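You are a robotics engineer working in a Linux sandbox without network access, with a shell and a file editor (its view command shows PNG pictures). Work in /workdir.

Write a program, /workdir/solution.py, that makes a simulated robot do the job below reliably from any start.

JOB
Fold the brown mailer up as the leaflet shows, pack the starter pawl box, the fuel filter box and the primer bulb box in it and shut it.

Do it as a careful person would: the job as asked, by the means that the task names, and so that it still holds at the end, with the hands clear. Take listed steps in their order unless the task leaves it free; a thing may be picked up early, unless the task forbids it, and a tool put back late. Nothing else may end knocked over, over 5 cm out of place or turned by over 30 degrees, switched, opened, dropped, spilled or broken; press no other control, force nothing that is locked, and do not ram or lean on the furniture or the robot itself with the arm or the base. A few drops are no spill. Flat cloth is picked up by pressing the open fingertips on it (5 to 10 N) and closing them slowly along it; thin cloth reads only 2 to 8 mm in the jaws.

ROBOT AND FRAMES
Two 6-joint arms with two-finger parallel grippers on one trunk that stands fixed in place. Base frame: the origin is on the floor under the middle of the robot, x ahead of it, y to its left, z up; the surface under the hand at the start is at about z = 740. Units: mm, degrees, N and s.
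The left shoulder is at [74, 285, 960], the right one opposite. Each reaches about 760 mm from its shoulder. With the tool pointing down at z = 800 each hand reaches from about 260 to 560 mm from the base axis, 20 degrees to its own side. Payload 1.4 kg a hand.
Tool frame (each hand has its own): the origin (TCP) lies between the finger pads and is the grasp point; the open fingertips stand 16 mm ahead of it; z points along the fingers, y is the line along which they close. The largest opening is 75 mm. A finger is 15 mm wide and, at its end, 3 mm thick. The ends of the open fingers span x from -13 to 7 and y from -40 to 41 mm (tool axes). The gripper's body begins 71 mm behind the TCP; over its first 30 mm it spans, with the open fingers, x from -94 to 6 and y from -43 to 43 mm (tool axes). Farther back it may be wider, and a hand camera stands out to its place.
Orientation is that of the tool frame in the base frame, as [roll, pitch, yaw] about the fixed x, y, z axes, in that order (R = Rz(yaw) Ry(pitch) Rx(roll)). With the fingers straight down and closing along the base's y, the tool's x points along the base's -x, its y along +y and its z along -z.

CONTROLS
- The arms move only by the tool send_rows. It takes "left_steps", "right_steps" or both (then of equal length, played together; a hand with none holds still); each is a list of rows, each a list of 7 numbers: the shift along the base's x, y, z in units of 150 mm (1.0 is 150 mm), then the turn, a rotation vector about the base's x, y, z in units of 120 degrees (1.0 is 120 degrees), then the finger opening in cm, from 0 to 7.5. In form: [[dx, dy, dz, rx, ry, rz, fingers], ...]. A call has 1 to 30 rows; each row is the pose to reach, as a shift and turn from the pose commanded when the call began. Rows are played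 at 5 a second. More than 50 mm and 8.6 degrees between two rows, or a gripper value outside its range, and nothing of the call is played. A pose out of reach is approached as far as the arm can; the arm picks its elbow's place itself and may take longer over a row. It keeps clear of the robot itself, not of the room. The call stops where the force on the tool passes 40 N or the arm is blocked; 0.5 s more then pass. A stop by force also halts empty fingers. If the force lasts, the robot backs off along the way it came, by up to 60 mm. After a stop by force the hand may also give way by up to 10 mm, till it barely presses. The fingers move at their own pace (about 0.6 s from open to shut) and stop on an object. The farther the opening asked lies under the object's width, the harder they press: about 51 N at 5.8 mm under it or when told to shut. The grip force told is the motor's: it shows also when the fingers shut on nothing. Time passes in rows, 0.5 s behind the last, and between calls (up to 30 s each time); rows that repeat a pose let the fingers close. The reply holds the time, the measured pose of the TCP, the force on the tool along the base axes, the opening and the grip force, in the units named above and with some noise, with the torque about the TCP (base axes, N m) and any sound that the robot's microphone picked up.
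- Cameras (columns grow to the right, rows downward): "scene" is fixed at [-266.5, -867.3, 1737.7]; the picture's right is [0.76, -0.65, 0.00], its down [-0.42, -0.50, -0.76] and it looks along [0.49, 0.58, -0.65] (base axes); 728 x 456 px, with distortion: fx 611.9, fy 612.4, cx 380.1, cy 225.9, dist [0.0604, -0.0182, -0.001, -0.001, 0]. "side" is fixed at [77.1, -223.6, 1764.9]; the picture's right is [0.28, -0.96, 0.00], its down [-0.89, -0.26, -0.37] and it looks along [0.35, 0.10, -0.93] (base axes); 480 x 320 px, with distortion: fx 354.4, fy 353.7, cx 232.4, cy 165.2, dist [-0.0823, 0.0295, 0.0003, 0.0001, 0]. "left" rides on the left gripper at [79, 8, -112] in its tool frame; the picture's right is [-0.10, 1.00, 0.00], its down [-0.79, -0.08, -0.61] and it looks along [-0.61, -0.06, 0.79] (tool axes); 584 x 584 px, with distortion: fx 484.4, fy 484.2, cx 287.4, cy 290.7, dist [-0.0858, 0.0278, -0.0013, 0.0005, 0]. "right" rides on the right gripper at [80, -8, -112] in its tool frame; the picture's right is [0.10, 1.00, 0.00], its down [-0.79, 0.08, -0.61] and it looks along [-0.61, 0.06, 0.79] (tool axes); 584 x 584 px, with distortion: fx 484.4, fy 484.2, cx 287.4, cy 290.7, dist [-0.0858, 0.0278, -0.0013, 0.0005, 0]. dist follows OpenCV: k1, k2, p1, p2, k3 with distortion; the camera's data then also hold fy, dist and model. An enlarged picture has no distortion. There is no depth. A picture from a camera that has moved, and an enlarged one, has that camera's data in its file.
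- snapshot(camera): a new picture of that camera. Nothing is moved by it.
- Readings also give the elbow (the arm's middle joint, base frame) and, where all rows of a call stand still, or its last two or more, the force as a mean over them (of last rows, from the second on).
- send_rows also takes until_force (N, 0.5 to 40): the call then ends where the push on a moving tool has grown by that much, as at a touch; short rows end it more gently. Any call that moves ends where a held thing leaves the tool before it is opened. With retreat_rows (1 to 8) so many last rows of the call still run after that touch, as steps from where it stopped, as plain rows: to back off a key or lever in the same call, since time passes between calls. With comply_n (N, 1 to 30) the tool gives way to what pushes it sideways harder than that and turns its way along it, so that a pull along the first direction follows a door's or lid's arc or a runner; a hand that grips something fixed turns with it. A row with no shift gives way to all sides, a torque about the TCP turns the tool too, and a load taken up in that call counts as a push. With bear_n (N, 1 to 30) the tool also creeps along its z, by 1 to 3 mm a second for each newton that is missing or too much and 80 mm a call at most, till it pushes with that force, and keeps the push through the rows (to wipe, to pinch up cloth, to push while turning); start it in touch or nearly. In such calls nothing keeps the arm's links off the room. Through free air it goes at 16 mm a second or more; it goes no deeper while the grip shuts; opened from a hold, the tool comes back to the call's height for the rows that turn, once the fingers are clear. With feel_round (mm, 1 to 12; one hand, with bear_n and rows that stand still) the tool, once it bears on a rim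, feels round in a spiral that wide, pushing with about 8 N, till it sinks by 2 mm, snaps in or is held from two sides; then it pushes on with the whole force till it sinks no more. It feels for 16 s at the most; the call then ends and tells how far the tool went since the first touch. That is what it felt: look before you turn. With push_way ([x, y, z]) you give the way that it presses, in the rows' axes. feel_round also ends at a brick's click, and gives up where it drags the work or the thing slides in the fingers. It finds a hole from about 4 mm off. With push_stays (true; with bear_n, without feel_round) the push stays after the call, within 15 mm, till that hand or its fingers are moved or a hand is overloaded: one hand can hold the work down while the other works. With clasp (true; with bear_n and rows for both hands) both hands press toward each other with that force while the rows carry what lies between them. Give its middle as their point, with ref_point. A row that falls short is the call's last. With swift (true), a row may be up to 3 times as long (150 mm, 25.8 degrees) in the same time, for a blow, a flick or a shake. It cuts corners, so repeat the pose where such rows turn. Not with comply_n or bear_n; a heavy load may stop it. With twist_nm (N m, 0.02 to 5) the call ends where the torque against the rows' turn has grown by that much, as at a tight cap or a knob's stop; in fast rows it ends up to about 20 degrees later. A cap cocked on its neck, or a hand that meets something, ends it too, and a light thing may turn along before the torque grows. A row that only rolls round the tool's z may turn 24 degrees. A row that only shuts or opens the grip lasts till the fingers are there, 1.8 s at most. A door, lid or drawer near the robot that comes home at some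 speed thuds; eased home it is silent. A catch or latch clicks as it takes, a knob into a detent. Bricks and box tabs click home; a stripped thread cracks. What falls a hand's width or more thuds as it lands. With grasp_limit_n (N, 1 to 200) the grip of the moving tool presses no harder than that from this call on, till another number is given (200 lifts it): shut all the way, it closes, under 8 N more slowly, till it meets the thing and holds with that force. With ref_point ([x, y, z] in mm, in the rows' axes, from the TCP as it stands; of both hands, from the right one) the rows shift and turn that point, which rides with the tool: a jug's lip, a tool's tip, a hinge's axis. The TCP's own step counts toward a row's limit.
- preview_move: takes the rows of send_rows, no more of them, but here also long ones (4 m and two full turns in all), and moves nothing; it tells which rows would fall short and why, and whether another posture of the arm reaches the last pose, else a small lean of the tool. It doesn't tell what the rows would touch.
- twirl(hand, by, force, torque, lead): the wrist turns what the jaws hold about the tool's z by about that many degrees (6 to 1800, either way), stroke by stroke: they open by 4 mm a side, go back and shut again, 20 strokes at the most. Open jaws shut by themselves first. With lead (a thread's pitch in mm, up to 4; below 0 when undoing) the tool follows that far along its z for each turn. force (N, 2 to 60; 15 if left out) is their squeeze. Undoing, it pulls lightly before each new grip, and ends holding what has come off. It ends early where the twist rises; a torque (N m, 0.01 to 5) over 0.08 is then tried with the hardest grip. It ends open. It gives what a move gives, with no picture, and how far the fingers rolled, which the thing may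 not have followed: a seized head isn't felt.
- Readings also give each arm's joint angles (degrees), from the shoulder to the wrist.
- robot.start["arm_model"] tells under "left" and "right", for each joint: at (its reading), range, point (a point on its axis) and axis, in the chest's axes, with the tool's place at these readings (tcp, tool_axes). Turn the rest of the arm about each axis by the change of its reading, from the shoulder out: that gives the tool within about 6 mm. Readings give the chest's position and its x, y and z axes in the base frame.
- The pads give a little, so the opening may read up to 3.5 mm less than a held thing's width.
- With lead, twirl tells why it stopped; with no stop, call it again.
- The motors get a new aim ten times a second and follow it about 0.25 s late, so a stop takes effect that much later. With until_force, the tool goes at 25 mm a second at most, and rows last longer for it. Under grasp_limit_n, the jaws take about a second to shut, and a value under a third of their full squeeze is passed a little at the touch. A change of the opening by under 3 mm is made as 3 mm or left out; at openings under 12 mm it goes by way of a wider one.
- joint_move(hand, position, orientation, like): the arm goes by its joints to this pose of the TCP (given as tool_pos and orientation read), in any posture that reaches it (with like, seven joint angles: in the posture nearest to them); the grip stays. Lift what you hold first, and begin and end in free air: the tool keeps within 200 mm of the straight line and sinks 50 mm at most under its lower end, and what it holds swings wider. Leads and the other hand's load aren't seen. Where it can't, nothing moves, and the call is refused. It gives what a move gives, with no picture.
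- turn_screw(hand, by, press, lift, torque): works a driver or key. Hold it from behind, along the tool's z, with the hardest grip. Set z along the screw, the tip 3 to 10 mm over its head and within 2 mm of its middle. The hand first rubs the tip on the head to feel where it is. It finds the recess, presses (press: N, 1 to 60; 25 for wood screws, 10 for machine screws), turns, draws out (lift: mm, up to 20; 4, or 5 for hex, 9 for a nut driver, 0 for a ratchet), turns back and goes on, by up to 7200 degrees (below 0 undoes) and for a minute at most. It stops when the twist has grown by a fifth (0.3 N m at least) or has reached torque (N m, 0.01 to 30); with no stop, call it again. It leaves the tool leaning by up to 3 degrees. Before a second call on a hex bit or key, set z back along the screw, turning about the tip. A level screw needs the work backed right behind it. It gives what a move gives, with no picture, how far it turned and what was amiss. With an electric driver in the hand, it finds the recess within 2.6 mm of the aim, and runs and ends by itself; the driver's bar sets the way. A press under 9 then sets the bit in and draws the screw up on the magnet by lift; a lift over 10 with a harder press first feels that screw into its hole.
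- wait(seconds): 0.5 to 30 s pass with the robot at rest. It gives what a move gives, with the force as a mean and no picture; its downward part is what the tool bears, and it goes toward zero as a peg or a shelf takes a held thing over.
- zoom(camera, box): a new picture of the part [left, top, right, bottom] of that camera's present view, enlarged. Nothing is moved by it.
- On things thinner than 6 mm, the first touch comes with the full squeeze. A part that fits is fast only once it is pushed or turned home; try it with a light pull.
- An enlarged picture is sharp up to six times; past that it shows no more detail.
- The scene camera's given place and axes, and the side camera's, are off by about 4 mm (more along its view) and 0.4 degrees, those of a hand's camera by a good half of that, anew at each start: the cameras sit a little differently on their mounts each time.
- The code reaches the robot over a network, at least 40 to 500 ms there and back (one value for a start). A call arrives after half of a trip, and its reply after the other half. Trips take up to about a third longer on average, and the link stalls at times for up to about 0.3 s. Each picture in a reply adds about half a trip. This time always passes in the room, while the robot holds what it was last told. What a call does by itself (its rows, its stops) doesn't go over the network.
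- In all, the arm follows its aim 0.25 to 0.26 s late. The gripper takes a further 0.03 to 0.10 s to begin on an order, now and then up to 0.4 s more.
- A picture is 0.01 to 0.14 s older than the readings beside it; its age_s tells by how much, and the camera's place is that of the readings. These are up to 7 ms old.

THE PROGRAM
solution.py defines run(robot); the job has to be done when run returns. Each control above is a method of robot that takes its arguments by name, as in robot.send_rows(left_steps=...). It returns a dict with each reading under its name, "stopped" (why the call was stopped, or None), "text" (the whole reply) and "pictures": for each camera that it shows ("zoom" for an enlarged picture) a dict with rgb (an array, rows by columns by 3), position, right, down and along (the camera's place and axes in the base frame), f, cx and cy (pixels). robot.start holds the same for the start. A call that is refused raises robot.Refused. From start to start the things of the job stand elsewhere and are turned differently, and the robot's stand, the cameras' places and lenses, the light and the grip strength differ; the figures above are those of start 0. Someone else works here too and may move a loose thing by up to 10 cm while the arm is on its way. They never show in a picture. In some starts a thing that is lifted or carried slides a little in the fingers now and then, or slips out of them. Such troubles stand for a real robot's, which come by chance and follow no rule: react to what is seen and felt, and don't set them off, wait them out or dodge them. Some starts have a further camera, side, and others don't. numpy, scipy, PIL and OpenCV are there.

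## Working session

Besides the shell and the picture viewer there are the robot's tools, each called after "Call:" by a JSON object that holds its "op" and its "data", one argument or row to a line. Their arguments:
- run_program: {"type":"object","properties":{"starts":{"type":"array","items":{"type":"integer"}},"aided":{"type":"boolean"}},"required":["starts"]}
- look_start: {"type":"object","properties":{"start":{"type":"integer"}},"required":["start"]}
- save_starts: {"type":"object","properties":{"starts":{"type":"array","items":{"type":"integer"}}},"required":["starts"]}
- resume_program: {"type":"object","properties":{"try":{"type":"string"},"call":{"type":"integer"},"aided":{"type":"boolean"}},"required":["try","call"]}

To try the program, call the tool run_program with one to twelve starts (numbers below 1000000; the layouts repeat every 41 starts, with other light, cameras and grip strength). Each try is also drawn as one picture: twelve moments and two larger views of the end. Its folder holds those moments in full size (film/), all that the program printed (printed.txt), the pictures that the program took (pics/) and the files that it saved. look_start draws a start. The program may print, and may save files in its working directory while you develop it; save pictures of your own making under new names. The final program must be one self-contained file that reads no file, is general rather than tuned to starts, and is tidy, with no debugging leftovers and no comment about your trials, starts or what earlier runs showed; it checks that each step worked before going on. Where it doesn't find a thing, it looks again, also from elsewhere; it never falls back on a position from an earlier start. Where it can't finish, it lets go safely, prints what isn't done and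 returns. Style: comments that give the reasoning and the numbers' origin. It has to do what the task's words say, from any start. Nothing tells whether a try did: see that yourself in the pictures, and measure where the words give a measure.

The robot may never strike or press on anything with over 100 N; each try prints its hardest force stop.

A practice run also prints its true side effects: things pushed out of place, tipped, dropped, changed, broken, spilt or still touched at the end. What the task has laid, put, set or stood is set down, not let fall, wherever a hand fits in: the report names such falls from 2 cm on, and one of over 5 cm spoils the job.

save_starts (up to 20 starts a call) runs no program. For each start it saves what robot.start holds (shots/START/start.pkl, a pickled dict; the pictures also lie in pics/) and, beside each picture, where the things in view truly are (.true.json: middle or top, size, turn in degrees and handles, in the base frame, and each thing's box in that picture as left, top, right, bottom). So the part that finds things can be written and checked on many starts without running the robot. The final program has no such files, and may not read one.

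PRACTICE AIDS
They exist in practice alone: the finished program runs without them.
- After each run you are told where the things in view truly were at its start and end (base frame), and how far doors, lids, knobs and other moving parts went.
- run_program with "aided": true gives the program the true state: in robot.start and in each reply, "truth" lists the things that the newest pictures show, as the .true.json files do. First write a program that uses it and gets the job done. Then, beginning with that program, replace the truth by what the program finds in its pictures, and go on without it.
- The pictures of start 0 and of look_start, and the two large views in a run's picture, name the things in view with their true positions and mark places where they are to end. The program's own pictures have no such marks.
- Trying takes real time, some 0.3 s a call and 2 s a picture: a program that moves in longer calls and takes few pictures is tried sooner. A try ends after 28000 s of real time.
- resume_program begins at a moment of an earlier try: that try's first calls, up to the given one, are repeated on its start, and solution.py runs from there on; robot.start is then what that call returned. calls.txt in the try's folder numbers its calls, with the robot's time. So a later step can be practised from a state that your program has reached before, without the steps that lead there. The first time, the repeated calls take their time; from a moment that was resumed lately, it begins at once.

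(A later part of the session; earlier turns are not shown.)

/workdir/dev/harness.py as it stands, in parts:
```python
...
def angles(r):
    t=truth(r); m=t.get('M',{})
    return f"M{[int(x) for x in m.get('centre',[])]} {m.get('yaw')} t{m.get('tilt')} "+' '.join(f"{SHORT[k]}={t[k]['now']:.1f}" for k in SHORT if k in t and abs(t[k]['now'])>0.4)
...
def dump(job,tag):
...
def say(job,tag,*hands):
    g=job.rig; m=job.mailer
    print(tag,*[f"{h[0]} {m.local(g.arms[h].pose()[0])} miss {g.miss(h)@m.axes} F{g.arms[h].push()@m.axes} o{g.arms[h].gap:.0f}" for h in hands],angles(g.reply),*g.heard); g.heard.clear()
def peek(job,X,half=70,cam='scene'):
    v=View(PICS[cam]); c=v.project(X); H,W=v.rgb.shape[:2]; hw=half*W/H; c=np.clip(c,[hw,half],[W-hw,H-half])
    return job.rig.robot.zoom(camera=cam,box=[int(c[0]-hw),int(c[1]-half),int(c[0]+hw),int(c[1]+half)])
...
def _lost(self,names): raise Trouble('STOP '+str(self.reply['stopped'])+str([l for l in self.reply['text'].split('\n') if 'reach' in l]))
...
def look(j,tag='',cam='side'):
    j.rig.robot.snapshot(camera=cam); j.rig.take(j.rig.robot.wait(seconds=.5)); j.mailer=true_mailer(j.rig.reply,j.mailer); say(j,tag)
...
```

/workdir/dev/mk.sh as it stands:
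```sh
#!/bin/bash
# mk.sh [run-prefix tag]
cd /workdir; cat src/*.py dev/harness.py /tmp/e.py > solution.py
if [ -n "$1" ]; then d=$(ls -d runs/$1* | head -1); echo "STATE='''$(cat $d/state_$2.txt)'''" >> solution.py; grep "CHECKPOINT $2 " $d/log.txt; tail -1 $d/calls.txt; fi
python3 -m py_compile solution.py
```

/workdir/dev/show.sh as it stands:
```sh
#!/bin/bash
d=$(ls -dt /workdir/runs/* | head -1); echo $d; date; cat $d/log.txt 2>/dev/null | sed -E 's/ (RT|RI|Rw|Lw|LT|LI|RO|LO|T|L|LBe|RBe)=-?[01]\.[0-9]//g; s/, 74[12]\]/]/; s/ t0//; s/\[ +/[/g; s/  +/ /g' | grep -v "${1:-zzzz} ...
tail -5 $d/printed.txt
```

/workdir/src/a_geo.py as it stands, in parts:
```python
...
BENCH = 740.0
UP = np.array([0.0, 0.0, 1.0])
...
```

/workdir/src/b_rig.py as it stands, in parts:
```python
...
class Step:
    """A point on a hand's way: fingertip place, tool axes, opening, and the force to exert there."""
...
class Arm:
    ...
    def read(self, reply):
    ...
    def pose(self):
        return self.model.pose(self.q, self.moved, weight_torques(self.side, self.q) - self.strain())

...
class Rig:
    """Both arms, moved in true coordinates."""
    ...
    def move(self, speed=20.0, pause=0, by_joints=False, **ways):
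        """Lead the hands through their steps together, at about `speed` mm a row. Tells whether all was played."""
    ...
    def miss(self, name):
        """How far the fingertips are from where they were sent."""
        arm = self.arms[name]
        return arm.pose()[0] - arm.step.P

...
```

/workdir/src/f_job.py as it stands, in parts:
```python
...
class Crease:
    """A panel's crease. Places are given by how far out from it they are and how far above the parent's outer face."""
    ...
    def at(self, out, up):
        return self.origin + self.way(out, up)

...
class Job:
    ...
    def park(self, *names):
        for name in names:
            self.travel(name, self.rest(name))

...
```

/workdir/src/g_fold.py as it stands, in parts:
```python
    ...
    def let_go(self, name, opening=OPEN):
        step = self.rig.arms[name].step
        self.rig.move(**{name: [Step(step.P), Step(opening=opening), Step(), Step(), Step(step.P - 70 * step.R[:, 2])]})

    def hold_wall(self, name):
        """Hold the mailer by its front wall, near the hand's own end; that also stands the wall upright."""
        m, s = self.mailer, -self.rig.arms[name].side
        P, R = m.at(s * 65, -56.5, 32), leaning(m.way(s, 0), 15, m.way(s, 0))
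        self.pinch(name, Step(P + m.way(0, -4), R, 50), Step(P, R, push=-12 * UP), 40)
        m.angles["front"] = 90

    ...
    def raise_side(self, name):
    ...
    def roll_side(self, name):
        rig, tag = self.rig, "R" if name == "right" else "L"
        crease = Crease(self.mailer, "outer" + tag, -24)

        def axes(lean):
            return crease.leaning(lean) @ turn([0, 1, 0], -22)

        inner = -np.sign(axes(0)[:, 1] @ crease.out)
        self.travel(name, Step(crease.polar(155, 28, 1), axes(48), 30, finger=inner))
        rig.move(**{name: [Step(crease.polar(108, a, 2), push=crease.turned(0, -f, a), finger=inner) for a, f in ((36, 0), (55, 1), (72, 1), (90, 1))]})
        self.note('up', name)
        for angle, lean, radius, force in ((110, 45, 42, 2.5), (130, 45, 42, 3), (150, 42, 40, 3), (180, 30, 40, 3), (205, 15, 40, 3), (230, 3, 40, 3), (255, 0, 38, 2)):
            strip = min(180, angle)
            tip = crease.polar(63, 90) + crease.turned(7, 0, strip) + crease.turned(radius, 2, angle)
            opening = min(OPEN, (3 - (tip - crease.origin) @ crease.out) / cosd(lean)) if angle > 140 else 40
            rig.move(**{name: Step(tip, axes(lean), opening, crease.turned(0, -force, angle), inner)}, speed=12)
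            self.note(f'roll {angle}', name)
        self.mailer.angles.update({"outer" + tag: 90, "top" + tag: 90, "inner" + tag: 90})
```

Call:
{"op": "resume_program", "data": {
  "try": "062_start2",
  "call": 276,
  "aided": true
}}

```text
start 2: the program ran to its end; ended at 554 s after 8 calls; force stops 0; side effects: order lid is still touched; order flap is still touched; picture: runs/065_start2/film.png
truly, at the start (base frame, mm): brown mailer middle [376.0, -56.0, 741.0], turned 164.0 degrees; starter pawl box middle [261.0, 216.0, 751.0], turned 105.0 degrees; brown mailer inside top [375.0, -60.0, 743.0], turned 164.0 degrees; fuel filter box middle [390.0, 234.0, 752.0], turned -103.0 degrees; primer bulb box middle [212.0, -384.0, 750.0], turned -133.0 degrees; brown mailer right front ear middle [285.0, 60.0, 741.0], turned to -0.0 degrees (shut 90.0, open 0.0); brown mailer back wall middle [352.0, -141.0, 741.0], turned to -0.0 degrees (shut 90.0, open 0.0); brown mailer lid middle [328.0, -224.0, 741.0], turned to -0.0 degrees (shut 90.0, open 0.0); brown mailer right back ear middle [237.0, -106.0, 741.0], turned to 0.0 degrees (shut 90.0, open 0.0); brown mailer right lid wing middle [222.0, -194.0, 741.0], turned to 0.0 degrees (shut 90.0, open 0.0); brown mailer front wall middle [400.0, 28.0, 741.0], turned to 0.0 degrees (shut 90.0, open 0.0); brown mailer right outer wall middle [251.0, -20.0, 741.0], turned to -0.0 degrees (shut 90.0, open 0.0); brown mailer tuck flap middle [305.0, -303.0, 741.0], turned to -0.0 degrees (shut 90.0, open 0.0); brown mailer right wall top middle [217.0, -11.0, 741.0], turned to 0.0 degrees (shut 90.0, open 0.0); brown mailer right inner wall middle [185.0, -1.0, 741.0], turned to 0.0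 degrees (shut 90.0, open 0.0); brown mailer left lid wing middle [434.0, -255.0, 741.0], turned to 0.0 degrees (shut 90.0, open 0.0)
truly, at the end (base frame, mm): brown mailer middle [396.0, 6.0, 742.0], turned -90.0 degrees; starter pawl box middle [308.0, 466.0, 751.0], turned 105.0 degrees; brown mailer inside top [400.0, 6.0, 743.0], turned -90.0 degrees; fuel filter box middle [418.0, 472.0, 752.0], turned -103.0 degrees; primer bulb box middle [212.0, -384.0, 750.0], turned -133.0 degrees; brown mailer left lid wing middle [466.0, 117.0, 859.0], turned to 0.1 degrees (shut 90.0, open 0.0); brown mailer right inner wall middle [395.0, -101.0, 808.0], turned to 57.7 degrees (shut 90.0, open 0.0); brown mailer right wall top middle [395.0, -131.0, 794.0], turned to 51.6 degrees (shut 90.0, open 0.0); brown mailer right front ear middle [360.0, -92.0, 774.0], turned to 82.7 degrees (shut 90.0, open 0.0); brown mailer lid middle [466.0, 6.0, 859.0], turned to 1.3 degrees (shut 90.0, open 0.0); brown mailer tuck flap middle [475.0, 6.0, 941.0], turned to -1.0 degrees (shut 90.0, open 0.0); brown mailer right outer wall middle [395.0, -112.0, 766.0], turned to 50.6 degrees (shut 90.0, open 0.0); brown mailer right lid wing middle [465.0, -104.0, 859.0], turned to 1.1 degrees (shut 90.0, open 0.0); brown mailer right back ear middle [431.0, -93.0, 775.0], turned to 80.8 degrees (shut 90.0, open 0.0); brown mailer left back ear middle [432.0, 106.0, 775.0], turned to 78.5 degrees (shut 90.0, open 0.0); brown mailer front wall middle [336.0, 6.0, 773.0], turned to 83.9 degrees (shut 90.0, open 0.0)
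truly, parts that move: brown mailer right front ear turns from 90 (shut) to 0 (open) degrees: -0 at the start, -0 to 90.1 on the way, 82.7 at the end; brown mailer back wall turns from 90 (shut) to 0 (open) degrees: -0 at the start, -0 to 83.9 on the way, 83.8 at the end; brown mailer lid turns from 90 (shut) to 0 (open) degrees: -0 at the start, -0 to 1.3 on the way, 1.3 at the end; brown mailer right back ear turns from 90 (shut) to 0 (open) degrees: 0 at the start, 0 to 90.1 on the way, 80.8 at the end; brown mailer right lid wing turns from 90 (shut) to 0 (open) degrees: 0 at the start, 0 to 1.1 on the way, 1.1 at the end; brown mailer front wall turns from 90 (shut) to 0 (open) degrees: 0 at the start, 0 to 84.3 on the way, 83.9 at the end; brown mailer right outer wall turns from 90 (shut) to 0 (open) degrees: -0 at the start, -0 to 90.4 on the way, 50.6 at the end; brown mailer tuck flap turns from 90 (shut) to 0 (open) degrees: -0 at the start, -1 to -0 on the way, -1 at the end
```

```bash
cd /workdir && dev/show.sh
```

```text
/workdir/runs/065_start2
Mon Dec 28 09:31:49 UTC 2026
low G0.3 o26.6 r [85.8 -22.5 20. ] miss [-4.5 1.5 3. ] F[0.1 0.4 -1.1] o27 M[397, 6] -90.0 F=83.9 B=83.8 RO=88.9 RT=89.1 RI=72.1 RFe=89.3 RBe=89.3 LBe=78.5
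pinched G10.2 o20.7 r [88.4 -22.1 19.8] miss [-5.9 1.9 2.8] F[0.2 0.4 -0.7] o21 M[397, 6] -90.0 F=83.9 B=83.8 RO=89.2 RT=84.1 RI=82.2 RFe=89.4 RBe=89.4 LBe=78.5
down 10 G11.4 o18.5 r [86.5 -21.2 20.6] miss [-7.8 2.8 5.6] F[0.1 1.2 -12.4] o18 M[397, 6] -90.0 F=83.9 B=83.9 RO=89.1 RT=79.6 RI=89.1 RFe=89.4 RBe=89.4 LBe=78.5
down 15 G10.6 o18.2 r [86.2 -21.6 19.3] miss [-8.1 2.4 4.3] F[0.3 1. -16.9] o18 M[397, 6] -90.0 F=83.9 B=83.9 RO=89.1 RT=78.7 RI=90.6 RFe=89.4 RBe=89.4 LBe=78.5
down 20 G11.8 o15.7 r [87.7 -26.7 5.7] miss [-6.6 -2.7 -9.3] F[1.8 -1.4 -13.8] o16 M[396, 6] -90.0 F=83.9 B=83.8 RO=89.4 RT=71.8 RI=101.9 RFe=89.4 RBe=89.4 LBe=78.5
released G0.5 o24.6 r [93. -26. 6.1] miss [-1.3 -2. -7.9] F[0.4 -0.3 0.7] o25 M[396, 6] -90.0 F=83.9 B=83.8 RO=89.4 RT=72.3 RI=101.1 RFe=89.4 RBe=89.4 LBe=78.5
end G0.2 o24.6 r [93. -25.5 98.6] miss [-1.3 -1.5 -1.4] F[0.1 -0.2 0.6] o25 M[396, 6] -90.0 F=83.9 RO=50.6 RT=51.6 RI=57.7 RFe=82.8 RBe=80.8 LBe=78.5
CHECKPOINT sideR clock 553.9 calls 8
```

```bash
cd /workdir && cat > /tmp/e.py <<'E'
def experiment(robot,j,g,m):
    name='right'; c=Crease(m,'outerR',-24)
    def t(tag): say(j,tag+f' G{g.reply["right_grip_force"]} o{g.arms[name].gap}',name)
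    g.move(right=Step(c.at(-8,20),opening=26),speed=8); t('low')
    g.move(right=Step(c.at(-4,20),opening=8.5),grasp_limit_n=200,pause=3); t('pinched')
    for f in (8,13,18,23):
        g.move(right=Step(c.at(-4,20),push=-f*UP),speed=8,pause=1); t(f'down {f}')
        if g.miss(name)[2]<-6: break
    g.move(right=[Step(c.at(-4,17)),Step(opening=24)],pause=2); t('released')
    g.move(right=Step(c.at(-4,100))); t('end')
    dump(j,'sideR')
E
dev/mk.sh 062 near; python3 dev/dry.py 062
```

```text
CHECKPOINT near clock 540.1 calls 10
284 552.9 s send_rows
CHECKPOINT sideR clock 561.3 calls 6

calls 6 time 8
```

Call:
{"op": "resume_program", "data": {
  "try": "062_start2",
  "call": 276,
  "aided": true
}}

```text
start 2: the program ran to its end; ended at 555 s after 9 calls; force stops 0; side effects: order lid is still touched; order flap is still touched; picture: runs/066_start2/film.png
truly, at the start (base frame, mm): brown mailer middle [376.0, -56.0, 741.0], turned 164.0 degrees; starter pawl box middle [261.0, 216.0, 751.0], turned 105.0 degrees; brown mailer inside top [375.0, -60.0, 743.0], turned 164.0 degrees; fuel filter box middle [390.0, 234.0, 752.0], turned -103.0 degrees; primer bulb box middle [212.0, -384.0, 750.0], turned -133.0 degrees; brown mailer right front ear middle [285.0, 60.0, 741.0], turned to -0.0 degrees (shut 90.0, open 0.0); brown mailer back wall middle [352.0, -141.0, 741.0], turned to -0.0 degrees (shut 90.0, open 0.0); brown mailer lid middle [328.0, -224.0, 741.0], turned to -0.0 degrees (shut 90.0, open 0.0); brown mailer right back ear middle [237.0, -106.0, 741.0], turned to 0.0 degrees (shut 90.0, open 0.0); brown mailer right lid wing middle [222.0, -194.0, 741.0], turned to 0.0 degrees (shut 90.0, open 0.0); brown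 mailer front wall middle [400.0, 28.0, 741.0], turned to 0.0 degrees (shut 90.0, open 0.0); brown mailer right outer wall middle [251.0, -20.0, 741.0], turned to -0.0 degrees (shut 90.0, open 0.0); brown mailer tuck flap middle [305.0, -303.0, 741.0], turned to -0.0 degrees (shut 90.0, open 0.0); brown mailer right wall top middle [217.0, -11.0, 741.0], turned to 0.0 degrees (shut 90.0, open 0.0); brown mailer right inner wall middle [185.0, -1.0, 741.0], turned to 0.0 degrees (shut 90.0, open 0.0); brown mailer left lid wing middle [434.0, -255.0, 741.0], turned to 0.0 degrees (shut 90.0, open 0.0)
truly, at the end (base frame, mm): brown mailer middle [397.0, 7.0, 742.0], turned -90.0 degrees; starter pawl box middle [308.0, 466.0, 751.0], turned 105.0 degrees; brown mailer inside top [401.0, 7.0, 743.0], turned -90.0 degrees; fuel filter box middle [418.0, 472.0, 752.0], turned -103.0 degrees; primer bulb box middle [212.0, -384.0, 750.0], turned -133.0 degrees; brown mailer left lid wing middle [466.0, 117.0, 859.0], turned to 0.1 degrees (shut 90.0, open 0.0); brown mailer right wall top middle [397.0, -88.0, 805.0], turned to 75.8 degrees (shut 90.0, open 0.0); brown mailer right front ear middle [362.0, -88.0, 774.0], turned to 89.5 degrees (shut 90.0, open 0.0); brown mailer right inner wall middle [397.0, -85.0, 775.0], turned to 103.4 degrees (shut 90.0, open 0.0); brown mailer right outer wall middle [397.0, -92.0, 773.0], turned to 89.7 degrees (shut 90.0, open 0.0); brown mailer lid middle [466.0, 7.0, 859.0], turned to 0.4 degrees (shut 90.0, open 0.0); brown mailer tuck flap middle [475.0, 7.0, 941.0], turned to -1.0 degrees (shut 90.0, open 0.0); brown mailer right lid wing middle [466.0, -103.0, 859.0], turned to 1.1 degrees (shut 90.0, open 0.0); brown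 mailer left back ear middle [432.0, 107.0, 774.0], turned to 78.5 degrees (shut 90.0, open 0.0); brown mailer front wall middle [337.0, 7.0, 773.0], turned to 83.9 degrees (shut 90.0, open 0.0); brown mailer back wall middle [457.0, 7.0, 773.0], turned to 83.7 degrees (shut 90.0, open 0.0)
truly, parts that move: brown mailer right front ear turns from 90 (shut) to 0 (open) degrees: -0 at the start, -0 to 89.5 on the way, 89.5 at the end; brown mailer back wall turns from 90 (shut) to 0 (open) degrees: -0 at the start, -0 to 83.8 on the way, 83.7 at the end; brown mailer lid turns from 90 (shut) to 0 (open) degrees: -0 at the start, -0 to 0.4 on the way, 0.4 at the end; brown mailer right back ear turns from 90 (shut) to 0 (open) degrees: 0 at the start, 0 to 0 on the way, 0 at the end; brown mailer right lid wing turns from 90 (shut) to 0 (open) degrees: 0 at the start, 0 to 1.1 on the way, 1.1 at the end; brown mailer front wall turns from 90 (shut) to 0 (open) degrees: 0 at the start, 0 to 84 on the way, 83.9 at the end; brown mailer right outer wall turns from 90 (shut) to 0 (open) degrees: -0 at the start, -0 to 89.8 on the way, 89.7 at the end; brown mailer tuck flap turns from 90 (shut) to 0 (open) degrees: -0 at the start, -1 to -0 on the way, -1 at the end
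```

```bash
cd /workdir && dev/show.sh
```

```text
/workdir/runs/066_start2
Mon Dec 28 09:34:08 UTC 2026
low G0.3 o26.6 r [85.8 -23. 23. ] miss [-4.5 1. 3. ] F[0.1 0.4 -1.3] o27 M[397, 6] -90.0 F=83.9 B=83.8 RO=88.8 RT=89.0 RI=70.7 RFe=89.3 LBe=78.5
pinched G34.4 o8.7 r [93.1 -22.5 22.4] miss [-1.2 1.5 2.4] F[-0.1 0.1 -0.6] o9 M[397, 7] -90.0 F=84.0 B=83.8 RO=89.8 RT=75.7 RI=104.6 RFe=89.5 LBe=78.5
down 8 G34.3 o8.7 r [91.4 -21.4 22.7] miss [-2.9 2.6 2.7] F[-0.1 -0.1 -6.4] o9 M[397, 7] -90.0 F=84.0 B=83.8 RO=89.8 RT=75.6 RI=104.6 RFe=89.5 LBe=78.5
down 13 G34.7 o8.7 r [91.3 -21.4 22.9] miss [-3. 2.6 2.9] F[-0. -0.1 -11.3] o9 M[397, 7] -90.0 F=84.0 B=83.8 RO=89.8 RT=75.6 RI=104.6 RFe=89.5 LBe=78.5
down 18 G34.3 o8.7 r [91.1 -22.3 22.6] miss [-3.2 1.7 2.6] F[0.1 -0.2 -16. ] o9 M[397, 7] -90.0 F=84.0 B=83.8 RO=89.8 RT=75.6 RI=104.6 RFe=89.5 LBe=78.5
down 23 G33.9 o8.7 r [90.8 -22.8 22.5] miss [-3.5 1.2 2.5] F[0.3 -0.4 -20.9] o9 M[397, 7] -90.0 F=84.0 B=83.8 RO=89.8 RT=75.7 RI=104.6 RFe=89.5 LBe=78.5
released G0.0 o23.8 r [93.6 -23.5 19.4] miss [-0.7 0.5 2.4] F[-0.2 0.5 -1.6] o24 M[397, 7] -90.0 F=83.9 B=83.7 RO=89.7 RT=75.8 RI=103.4 RFe=89.5 LBe=78.5
end G0.0 o23.8 r [95.5 -25.6 98.4] miss [1.2 -1.6 -1.6] F[0. -0.2 0.8] o24 M[397, 7] -90.0 F=83.9 B=83.7 RO=89.7 RT=75.8 RI=103.4 RFe=89.5 LBe=78.5
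CHECKPOINT sideR clock 554.6 calls 9
```

```bash
cd /workdir && cat > /tmp/e.py <<'E'
def experiment(robot,j,g,m):
    name='right'; c=Crease(m,'outerR',-24)
    def t(tag): say(j,tag+f' G{g.reply["right_grip_force"]} o{g.arms[name].gap}',name)
    g.move(right=Step(c.at(-4,25),opening=9.6),grasp_limit_n=200,pause=3); t('pinched')
    for f in (6,12,18,24):
        g.move(right=Step(c.at(-4,25),push=-f*UP),speed=8,pause=1); t(f'down {f}')
        if g.miss(name)[2]<-6: break
    g.move(right=[Step(c.at(-4,17)),Step(opening=24)],pause=2); t('released')
    g.move(right=Step(c.at(-4,100))); t('end')
    dump(j,'sideR')
E
dev/mk.sh 062 near; python3 dev/dry.py 062
```

```text
CHECKPOINT near clock 540.1 calls 10
284 552.9 s send_rows
CHECKPOINT sideR clock 559.8999999999999 calls 5

calls 5 time 7
```

Call:
{"op": "resume_program", "data": {
  "try": "062_start2",
  "call": 276,
  "aided": true
}}

```text
start 2: the program ran to its end; ended at 547 s after 5 calls; force stops 0; side effects: order is still touched; order lid is still touched; order flap is still touched; order right side is still touched; order right inner is still touched; order front is still touched; picture: runs/067_start2/film.png
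truly, at the start (base frame, mm): brown mailer middle [376.0, -56.0, 741.0], turned 164.0 degrees; starter pawl box middle [261.0, 216.0, 751.0], turned 105.0 degrees; brown mailer inside top [375.0, -60.0, 743.0], turned 164.0 degrees; fuel filter box middle [390.0, 234.0, 752.0], turned -103.0 degrees; primer bulb box middle [212.0, -384.0, 750.0], turned -133.0 degrees; brown mailer right front ear middle [285.0, 60.0, 741.0], turned to -0.0 degrees (shut 90.0, open 0.0); brown mailer back wall middle [352.0, -141.0, 741.0], turned to -0.0 degrees (shut 90.0, open 0.0); brown mailer lid middle [328.0, -224.0, 741.0], turned to -0.0 degrees (shut 90.0, open 0.0); brown mailer right back ear middle [237.0, -106.0, 741.0], turned to 0.0 degrees (shut 90.0, open 0.0); brown mailer right lid wing middle [222.0, -194.0, 741.0], turned to 0.0 degrees (shut 90.0, open 0.0); brown mailer front wall middle [400.0, 28.0, 741.0], turned to 0.0 degrees (shut 90.0, open 0.0); brown mailer right outer wall middle [251.0, -20.0, 741.0], turned to -0.0 degrees (shut 90.0, open 0.0); brown mailer tuck flap middle [305.0, -303.0, 741.0], turned to -0.0 degrees (shut 90.0, open 0.0); brown mailer right wall top middle [217.0, -11.0, 741.0], turned to 0.0 degrees (shut 90.0, open 0.0); brown mailer right inner wall middle [185.0, -1.0, 741.0], turned to 0.0 degrees (shut 90.0, open 0.0); brown mailer left lid wing middle [434.0, -255.0, 741.0], turned to 0.0 degrees (shut 90.0, open 0.0)
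truly, at the end (base frame, mm): brown mailer middle [397.0, 6.0, 742.0], turned -90.0 degrees; starter pawl box middle [308.0, 466.0, 751.0], turned 105.0 degrees; brown mailer inside top [401.0, 6.0, 743.0], turned -90.0 degrees; fuel filter box middle [418.0, 472.0, 752.0], turned -103.0 degrees; primer bulb box middle [212.0, -384.0, 750.0], turned -133.0 degrees; brown mailer right front ear middle [362.0, -89.0, 775.0], turned to 89.6 degrees (shut 90.0, open 0.0); brown mailer right outer wall middle [397.0, -93.0, 774.0], turned to 89.7 degrees (shut 90.0, open 0.0); brown mailer right inner wall middle [397.0, -86.0, 775.0], turned to 101.5 degrees (shut 90.0, open 0.0); brown mailer left lid wing middle [466.0, 116.0, 860.0], turned to 0.1 degrees (shut 90.0, open 0.0); brown mailer right wall top middle [397.0, -89.0, 806.0], turned to 78.8 degrees (shut 90.0, open 0.0); brown mailer lid middle [466.0, 6.0, 859.0], turned to 0.2 degrees (shut 90.0, open 0.0); brown mailer tuck flap middle [475.0, 6.0, 942.0], turned to -1.0 degrees (shut 90.0, open 0.0); brown mailer front wall middle [337.0, 6.0, 772.0], turned to 82.8 degrees (shut 90.0, open 0.0); brown mailer left back ear middle [432.0, 106.0, 775.0], turned to 78.5 degrees (shut 90.0, open 0.0); brown mailer back wall middle [457.0, 6.0, 774.0], turned to 83.6 degrees (shut 90.0, open 0.0); brown mailer right lid wing middle [466.0, -104.0, 860.0], turned to 1.1 degrees (shut 90.0, open 0.0)
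truly, parts that move: brown mailer right front ear turns from 90 (shut) to 0 (open) degrees: -0 at the start, -0 to 89.9 on the way, 89.6 at the end; brown mailer back wall turns from 90 (shut) to 0 (open) degrees: -0 at the start, -0 to 83.8 on the way, 83.6 at the end; brown mailer lid turns from 90 (shut) to 0 (open) degrees: -0 at the start, -0 to 0.3 on the way, 0.2 at the end; brown mailer right back ear turns from 90 (shut) to 0 (open) degrees: 0 at the start, 0 to 0 on the way, 0 at the end; brown mailer right lid wing turns from 90 (shut) to 0 (open) degrees: 0 at the start, 0 to 1.1 on the way, 1.1 at the end; brown mailer front wall turns from 90 (shut) to 0 (open) degrees: 0 at the start, 0 to 83.9 on the way, 82.8 at the end; brown mailer right outer wall turns from 90 (shut) to 0 (open) degrees: -0 at the start, -0 to 90.3 on the way, 89.7 at the end; brown mailer tuck flap turns from 90 (shut) to 0 (open) degrees: -0 at the start, -1 to -0 on the way, -1 at the end
```

```bash
cd /workdir && dev/show.sh
```

```text
/workdir/runs/067_start2
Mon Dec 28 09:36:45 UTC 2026
pinched G7.6 o10.4 r [92.7 -25.2 29.5] miss [-1.6 -1.2 4.5] F[-0.7 1.7 -4.2] o10 M[397, 6] -90.0 F=83.9 B=83.8 RO=90.3 RT=68.8 RI=108.8 RFe=89.9 LBe=78.5
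down 6 G6.2 o10.1 r [91.7 -25.4 28.9] miss [-2.6 -1.4 3.9] F[-0.4 1.8 -9.2] o10 M[397, 6] -90.0 F=83.9 B=83.8 RO=89.8 RT=69.5 RI=108.9 RFe=89.5 LBe=78.5
down 12 G6.8 o10.1 r [90.8 -25.7 21.4] miss [-3.5 -1.7 -3.6] F[0.5 0.1 -10.9] o10 M[397, 6] -90.0 F=83.9 B=83.8 RO=89.8 RT=69.5 RI=109.1 RFe=89.5 LBe=78.5
 line 366, in play
 self.lost_track(HANDS if self.reply["stopped"] else fine)
 ~~~~~~~~~~~~~~~^^^^^^^^^^^^^^^^^^^^^^^^^^^^^^^^^^^^^^^^^^
 File "solution.py", line 1173, in _lost
 def _lost(self,names): raise Trouble('STOP '+str(self.reply['stopped'])+str([l for l in self.reply['text'].split('\n') if 'reach' in l]))
 ^^^^^^^^^^^^^^^^^^^^^^^^^^^^^^^^^^^^^^^^^^^^^^^^^^^^^^^^^^^^^^^^^^^^^^^^^^^^^^^^^^^^^^^^^^^^^^^^^^^^^^^^^^^^^^^^^^
<run_path>.Trouble: STOP stopped in row 3 (right hand): the held thing left the tool; the commanded pose is now the measured one[]

clock: 547.2
left_tool_pos: [469.1, 82.7, 900.9]
left_orientation: [-173.1, 52.3, 94.7]
left_ft_force: [-0.5, 0.4, -1.0]
left_wrist_torque: [-0.14, 0.01, 0.01]
left_opening: 2.2
left_grip_force: 35.5
left_joint angles: [15.0, 35.7, 0.0, 83.3, 47.1, 38.8, -67.0]
left_elbow: [227.9, 255.0, 1175.0]
right_tool_pos: [355.7, -81.5, 763.7]
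right_orientation: [178.9, 21.5, 179.7]
right_ft_force: [-0.4, 0.
```

```bash
cd /workdir && python3 - <<'E'
s=open('src/g_fold.py').read()
a=s.index("        self.mailer.angles.update({\"outer\" + tag: 90")
s=s[:a]+'''
    def lock_side(self, name):
        """Pinch the double wall, so that its tabs come over their slots, and drive them in. Tells the clicks heard.

        The wall reads 9.3 mm when closed up; asking for 9 gives a squeeze light enough for the pads to slide, and as
        they slide down they draw the inner wall with them.
        """
        rig, tag = self.rig, "R" if name == "right" else "L"
        crease = Crease(self.mailer, "outer" + tag, -24)
        rig.move(**{name: Step(crease.at(-4, 20), opening=9)}, grasp_limit_n=200, pause=3)
        grip = rig.reply[name + "_grip_force"]
        self.note(f'pinched G{grip} o{rig.arms[name].gap}', name)
        rig.move(**{name: Step(crease.at(-4, 20), push=-min(26, 8 + .9 * grip) * UP)}, speed=12, pause=1)
        self.note('slid', name)
        P = rig.arms[name].pose()[0]
        rig.move(**{name: [Step(P), Step(opening=24), Step()]})
        self.note('released', name)
        top = P + (BENCH + 66 - P[2]) * UP + 12 * crease.along - 2 * crease.out
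        rig.move(**{name: [Step(P + (BENCH + 82 - P[2]) * UP), Step(top + 16 * UP, opening=0), Step()]})
        self.note('above', name)
        rig.move(**{name: [Step(top), Step(top, push=-17 * UP)]}, speed=10, pause=1)
        self.note('pressed', name)
        rig.move(**{name: [Step(top), Step(top + 40 * UP)]})
        self.mailer.angles.update({"outer" + tag: 90, "top" + tag: 90, "inner" + tag: 90, "frontear" + tag: 90, "backear" + tag: 90})
'''
open('src/g_fold.py','w').write(s)
s=open('dev/harness.py').read()
s=s.replace("def _lost(self,names): raise","_old_lost=Rig.lost_track\ndef _lost(self,names):\n    if 'held thing left' in str(self.reply['stopped']): return _old_lost(self,names)\n    raise")
open('dev/harness.py','w').write(s)
E
cat > /tmp/e.py <<'E'
def experiment(robot,j,g,m):
    j.lock_side('right'); say(j,'locked'); dump(j,'sideR')
    j.hold_wall('right'); j.let_go('left'); look(j,'changed')
    j.raise_side('left'); j.roll_side('left'); dump(j,'nearL'); j.lock_side('left'); j.park('left'); j.let_go('right',40); j.park('right'); look(j,'end')
    peek(j,j.mailer.at(0,0,30),80,'scene')
    dump(j,'tray')
E
dev/mk.sh 062 near; python3 dev/dry.py 062
```

```text
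CHECKPOINT near clock 540.1 calls 10
284 552.9 s send_rows
locked M[397, 6, 741] -90.0 t0 F=83.8 B=83.7 T=-1.0 RO=88.8 RT=68.1 RI=95.9 RFe=89.3 RBe=89.3 Rw=1.1
CHECKPOINT sideR clock 564.6999999999999 calls 7
travel right 0.0 1 [41.1 25.7]
changed M[397, 6, 741] -90.0 t0 F=83.8 B=83.7 T=-1.0 RO=88.8 RT=68.1 RI=95.9 RFe=89.3 RBe=89.3 Rw=1.1
travel left 0.0 2 [47.8  5.9]
travel left -0.6 1 [36.  24.6]
CHECKPOINT nearL clock 615.9000000000003 calls 37
NEAR BODY left 1.107134727078403
NEAR BODY left -32.058653828249
NEAR BODY left -32.60153968025537
travel left 0.0 1 [ 57.4 124.4]
travel right 0.0 1 [ 32.  122.4]
end M[397, 6, 741] -90.0 t0 F=83.8 B=83.7 T=-1.0 RO=88.8 RT=68.1 RI=95.9 RFe=89.3 RBe=89.3 Rw=1.1
CHECKPOINT tray clock 641.5000000000003 calls 49

calls 49 time 89
```

Call:
{"op": "resume_program", "data": {
  "try": "062_start2",
  "call": 276,
  "aided": true
}}

```text
start 2: the program ran to its end; ended at 635 s after 46 calls; force stops 0; side effects: none; picture: runs/068_start2/film.png
truly, at the start (base frame, mm): brown mailer middle [376.0, -56.0, 741.0], turned 164.0 degrees; starter pawl box middle [261.0, 216.0, 751.0], turned 105.0 degrees; brown mailer inside top [375.0, -60.0, 743.0], turned 164.0 degrees; fuel filter box middle [390.0, 234.0, 752.0], turned -103.0 degrees; primer bulb box middle [212.0, -384.0, 750.0], turned -133.0 degrees; brown mailer right front ear middle [285.0, 60.0, 741.0], turned to -0.0 degrees (shut 90.0, open 0.0); brown mailer back wall middle [352.0, -141.0, 741.0], turned to -0.0 degrees (shut 90.0, open 0.0); brown mailer lid middle [328.0, -224.0, 741.0], turned to -0.0 degrees (shut 90.0, open 0.0); brown mailer right back ear middle [237.0, -106.0, 741.0], turned to 0.0 degrees (shut 90.0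, open 0.0); brown mailer right lid wing middle [222.0, -194.0, 741.0], turned to 0.0 degrees (shut 90.0, open 0.0); brown mailer front wall middle [400.0, 28.0, 741.0], turned to 0.0 degrees (shut 90.0, open 0.0); brown mailer right outer wall middle [251.0, -20.0, 741.0], turned to -0.0 degrees (shut 90.0, open 0.0); brown mailer tuck flap middle [305.0, -303.0, 741.0], turned to -0.0 degrees (shut 90.0, open 0.0); brown mailer right wall top middle [217.0, -11.0, 741.0], turned to 0.0 degrees (shut 90.0, open 0.0); brown mailer right inner wall middle [185.0, -1.0, 741.0], turned to 0.0 degrees (shut 90.0, open 0.0); brown mailer left lid wing middle [434.0, -255.0, 741.0], turned to 0.0 degrees (shut 90.0, open 0.0)
truly, at the end (base frame, mm): brown mailer middle [395.0, 5.0, 741.0], turned -90.0 degrees; starter pawl box middle [308.0, 466.0, 751.0], turned 105.0 degrees; brown mailer inside top [399.0, 5.0, 743.0], turned -90.0 degrees; fuel filter box middle [418.0, 472.0, 752.0], turned -103.0 degrees; primer bulb box middle [212.0, -384.0, 750.0], turned -133.0 degrees; brown mailer left inner wall middle [396.0, 113.0, 808.0], turned to 57.0 degrees (shut 90.0, open 0.0); brown mailer left outer wall middle [396.0, 124.0, 766.0], turned to 50.7 degrees (shut 90.0, open 0.0); brown mailer left lid wing middle [460.0, 115.0, 859.0], turned to 0.1 degrees (shut 90.0, open 0.0); brown mailer right lid wing middle [458.0, -105.0, 860.0], turned to 1.0 degrees (shut 90.0, open 0.0); brown mailer right wall top middle [394.0, -90.0, 805.0], turned to 86.5 degrees (shut 90.0, open 0.0); brown mailer right front ear middle [363.0, -90.0, 771.0], turned to 89.5 degrees (shut 90.0, open 0.0); brown mailer right outer wall middle [394.0, -93.0, 773.0], turned to 89.6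 degrees (shut 90.0, open 0.0); brown mailer right inner wall middle [394.0, -86.0, 774.0], turned to 92.8 degrees (shut 90.0, open 0.0)
truly, parts that move: brown mailer right front ear turns from 90 (shut) to 0 (open) degrees: -0 at the start, -0 to 89.5 on the way, 89.5 at the end; brown mailer back wall turns from 90 (shut) to 0 (open) degrees: -0 at the start, -0 to 87.8 on the way, 87.8 at the end; brown mailer lid turns from 90 (shut) to 0 (open) degrees: -0 at the start, -3.9 to 0.3 on the way, -3.7 at the end; brown mailer right back ear turns from 90 (shut) to 0 (open) degrees: 0 at the start, 0 to 0 on the way, 0 at the end; brown mailer right lid wing turns from 90 (shut) to 0 (open) degrees: 0 at the start, 0 to 1.1 on the way, 1 at the end; brown mailer front wall turns from 90 (shut) to 0 (open) degrees: 0 at the start, 0 to 90.4 on the way, 90.4 at the end; brown mailer right outer wall turns from 90 (shut) to 0 (open) degrees: -0 at the start, -0 to 89.8 on the way, 89.6 at the end; brown mailer tuck flap turns from 90 (shut) to 0 (open) degrees: -0 at the start, -1 to -0 on the way, -1 at the end
```

```bash
cd /workdir && dev/show.sh | sed -E 's/ (RFe|RBe)=[0-9.]+//g'
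```

```text
/workdir/runs/068_start2
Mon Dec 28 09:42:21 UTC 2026
pinched G5.7 o10.1 r [93. -25. 27.7] miss [-1.3 -1. 7.7] F[-1. 2.3 -6.1] o10 M[397, 7] -90.0 F=83.9 B=83.8 RO=89.8 RT=69.4 RI=109.1 LBe=78.5
slid r [92.5 -30.7 7.8] miss [-1.8 -6.7 -12.2] F[1.5 -1.1 -6.6] o10 M[397, 6] -90.0 F=83.9 B=83.8 RO=89.7 RT=77.5 RI=102.8 LBe=78.5
released r [95.8 -31.8 6.1] miss [3.3 -1.1 -1.7] F[-0.5 0.8 -1.7] o24 M[397, 6] -90.0 F=82.9 B=83.7 RO=89.6 RT=77.7 RI=101.5 LBe=78.5
above r [91.1 -18.9 82.1] miss [0.6 -0.2 0.1] F[0.2 -0.4 0.8] o0 M[397, 6] -90.0 F=82.9 B=83.7 RO=89.6 RT=77.7 RI=101.5 LBe=78.5
pressed r [89.4 -17.1 70.1] miss [-1.1 1.6 4.1] F[-0.3 1. -19.4] o0 M[397, 6] -90.0 F=83.4 B=85.3 RO=89.6 RT=84.6 RI=94.7 LBe=78.5 heard: click, click
locked M[397, 6, 743] -90.0 t1 F=87.8 B=86.7 RO=89.5 RT=86.5 RI=92.8 LBe=78.5
CHECKPOINT sideR clock 552.8 calls 7
travel right 0.0 1 [19.8 25.7]
pinched r [64.4 -58.8 30.8] miss [-0.6 1.7 -1.2] F[-0. -0. -0.] o2 M[395, 7, 743] -90.0 t1 F=88.0 B=86.9 L=-2.1 RO=89.5 RT=86.5 RI=92.8 LBe=78.5
holding r [64.7 -58.2 28.6] miss [-0.3 -1.7 -3.4] F[0.7 -0.4 -7.5] o2 M[395, 7] -90.0 F=89.8 B=87.1 L=-3.9 RO=89.6 RT=86.5 RI=92.8 LBe=78.5
changed M[395, 7] -90.0 F=90.0 B=87.6 L=-3.9 RO=89.6 RT=86.5 RI=92.8 LFe=86.7
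travel left 0.0 2 [44.5 8.2]
edge l [-192.8 -2.2 2.7] miss [1. -2.2 0.3] F[5.2 -0.1 -3.7] o70 M[395, 7] -90.0 F=90.1 B=87.7 RO=89.6 RT=86.5 RI=92.8 LFe=86.6 LBe=78.5
scoop 5 l [-192.6 -1.7 12.6] miss [0.8 -1.7 -1.7] F[5.1 -0.2 1.2] o70 M[395, 7] -90.0 F=90.1 B=87.7 RO=89.6 RT=86.5 RI=92.8 LO=2.9 LT=2.1 LFe=86.6 LBe=78.5
scoop 10 l [-188.3 -0.4 29.3] miss [2.9 -0.4 1.5] F[4.9 -0.2 1.7] o70 M[395, 6] -91.0 F=90.1 RO=89.6 RT=86.5 RI=92.8 LO=3.5 LT=7.9 LI=7.6 LFe=86.6 LBe=78.5
scoop 15 l [-178.7 -1.9 50. ] miss [9.1 -1.9 4.8] F[2.9 -0.2 1.1] o70 M[395, 5] -91.0 F=90.1 RO=89.6 RT=86.5 RI=92.8 LO=11.2 LT=11.1 LI=10.3 LFe=86.6 LBe=78.5
scoop 20 l [-174. -3.3 66.4] miss [7.2 -3.3 5.2] F[1.2 0.2 1.3] o70 M[395, 5] -91.0 F=90.1 RO=89.6 RT=86.5 RI=92.8 LO=15.1 LT=12.1 LI=11.2 LFe=86.6 LBe=78.5
scoop 26 l [-173.2 -2.5 78.5] miss [0.5 -2.5 3.6] F[1.7 0.4 0.7] o70 M[396, 5] -91.0 F=90.1 RO=89.6 RT=86.5 RI=92.8 LO=19.2 LT=10.6 LI=9.4 LFe=86.6 LBe=78.5
up l [-85.6 -3. 131.2] miss [1.2 -3. -1.4] F[0.7 0.1 -0.4] o70 M[396, 5] -91.0 F=90.1 RO=89.6 RT=86.5 RI=92.8 LO=80.4 LT=6.6 LI=5.8 LFe=88.9 LBe=88.4
back l [-206.5 -1.6 122.2] miss [0.3 -1.6 -0.1] F[-0.4 0.1 0.3] o70 M[395, 5] -91.0 F=90.1 B=87.6 RO=89.6 RT=86.5 RI=92.8 LO=36.9
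travel left -0.5 1 [36. 24.6]
up l [-110.7 -25.6 98.2] miss [-0.4 -1.6 -0.1] F[1.4 0.4 -0.9] o30 M[395, 5] -91.0 F=90.2 RO=89.6 RT=86.5 RI=92.8 LO=87.6 LT=4.1 LI=3.2 LFe=89.4 LBe=89.3
roll 110 l [-95.5 -26.3 97.9] miss [2. -2.3 0.8] F[2.2 0.5 -1.8] o40 M[395, 5] -91.0 F=90.2 RO=89.6 RT=86.5 RI=92.8 LO=90.4 LT=12.3 LI=10.5 LFe=90.0 LBe=90.0
roll 130 l [-81.3 -26.6 89.5] miss [1.2 -2.6 0.3] F[2.8 0.8 -2.6] o40 M[395, 5] -91.0 F=90.2 RO=89.6 RT=86.5 RI=92.8 LO=90.4 LT=28.3 LI=13.8 LFe=90.0 LBe=90.0
roll 150 l [-77.8 -27.7 71.8] miss [2.2 -3.7 1.3] F[2.5 1.4 -4.1] o58 M[395, 5] -91.0 F=90.2 RO=89.6 RT=86.5 RI=92.8 LO=90.4 LT=47.9 LI=13.3 LFe=90.0 LBe=90.0
roll 180 l [-77.9 -27. 48.7] miss [-1.6 -3. -3.4] F[-0.6 -0.5 -1.8] o58 M[395, 5] -91.0 F=90.2 RO=89.6 RT=86.5 RI=92.8 LO=88.4 LT=87.4 LI=11.5 LFe=89.4 LBe=89.3
roll 205 l [-80.8 -26.1 41.3] miss [-3.1 -2.1 -1.8] F[-1.1 -0.2 -2.1] o49 M[395, 5] -91.0 F=90.2 RO=89.6 RT=86.5 RI=92.8 LO=86.2 LT=85.7 LI=38.3 LFe=89.3 LBe=89.1
roll 230 l [-88.1 -26.1 33.5] miss [-5.4 -2.1 -0.6] F[-1.4 -0.3 -0.6] o38 M[395, 5] -91.0 F=90.2 RO=89.6 RT=86.5 RI=92.8 LO=88.8 LT=98.1 LI=50.7 LFe=89.4 LBe=89.4
roll 255 l [-89.1 -25.2 30. ] miss [1.3 -1.2 1.7] F[-1.9 -0. 0.3] o24 M[395, 5] -91.0 F=90.2 RO=89.6 RT=86.5 RI=92.8 LO=89.1 LT=98.1 LI=62.7 LFe=89.5 LBe=89.4
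CHECKPOINT nearL clock 606.6 calls 34
pinched G32.7 o14.6 l [-89.8 -26.1 29.4] miss [4.5 -2.1 9.4] F[0.8 2.4 -6.8] o15 M[395, 5] -91.0 F=90.2 RO=89.6 RT=86.5 RI=92.8 LO=90.4 LT=73.7 LI=96.9 LFe=90.0 LBe=90.0
NEAR BODY left -0.7417154369439629
slid l [-89.9 -27.2 25.6] miss [4.4 -3.2 5.6] F[0.4 1.6 -31.3] o14 M[395, 5] -91.0 F=90.2 RO=89.6 RT=86.5 RI=92.8 LO=90.3 LT=72.5 LI=99.3 LFe=89.8 LBe=89.8
released l [-87.8 -25.9 30.5] miss [2.1 1.3 4.9] F[-0.2 0.1 0.3] o24 M[395, 5] -91.0 F=90.3 RO=89.6 RT=86.5 RI=92.8 LO=88.5 LT=71.5 LI=89.1 LFe=89.4 LBe=89.4
above l [-87.5 -15.8 81.8] miss [0.4 -0.6 -0.2] F[-0.1 -0. 0. ] o0 M[395, 5] -90.0 F=90.3 RO=89.6 RT=86.5 RI=92.8 LO=51.4 LT=53.8 LI=57.0 LFe=86.9 LBe=84.9
pressed l [-85.3 -14.3 68.6] miss [2.6 1. 2.6] F[0.1 0.7 -18.6] o0 M[395, 5] -90.0 F=90.3 RO=89.6 RT=86.5 RI=92.8 LO=51.0 LT=52.0 LI=67.6 LFe=86.9 LBe=85.3
travel left 0.0 1 [0.3 124.4]
travel right 0.0 1 [33.7 122.4]
end M[395, 5] -90.0 RO=89.6 RT=86.5 RI=92.8 LO=50.7 LI=57.0 LFe=86.9
CHECKPOINT tray clock 634.0 calls 46
```

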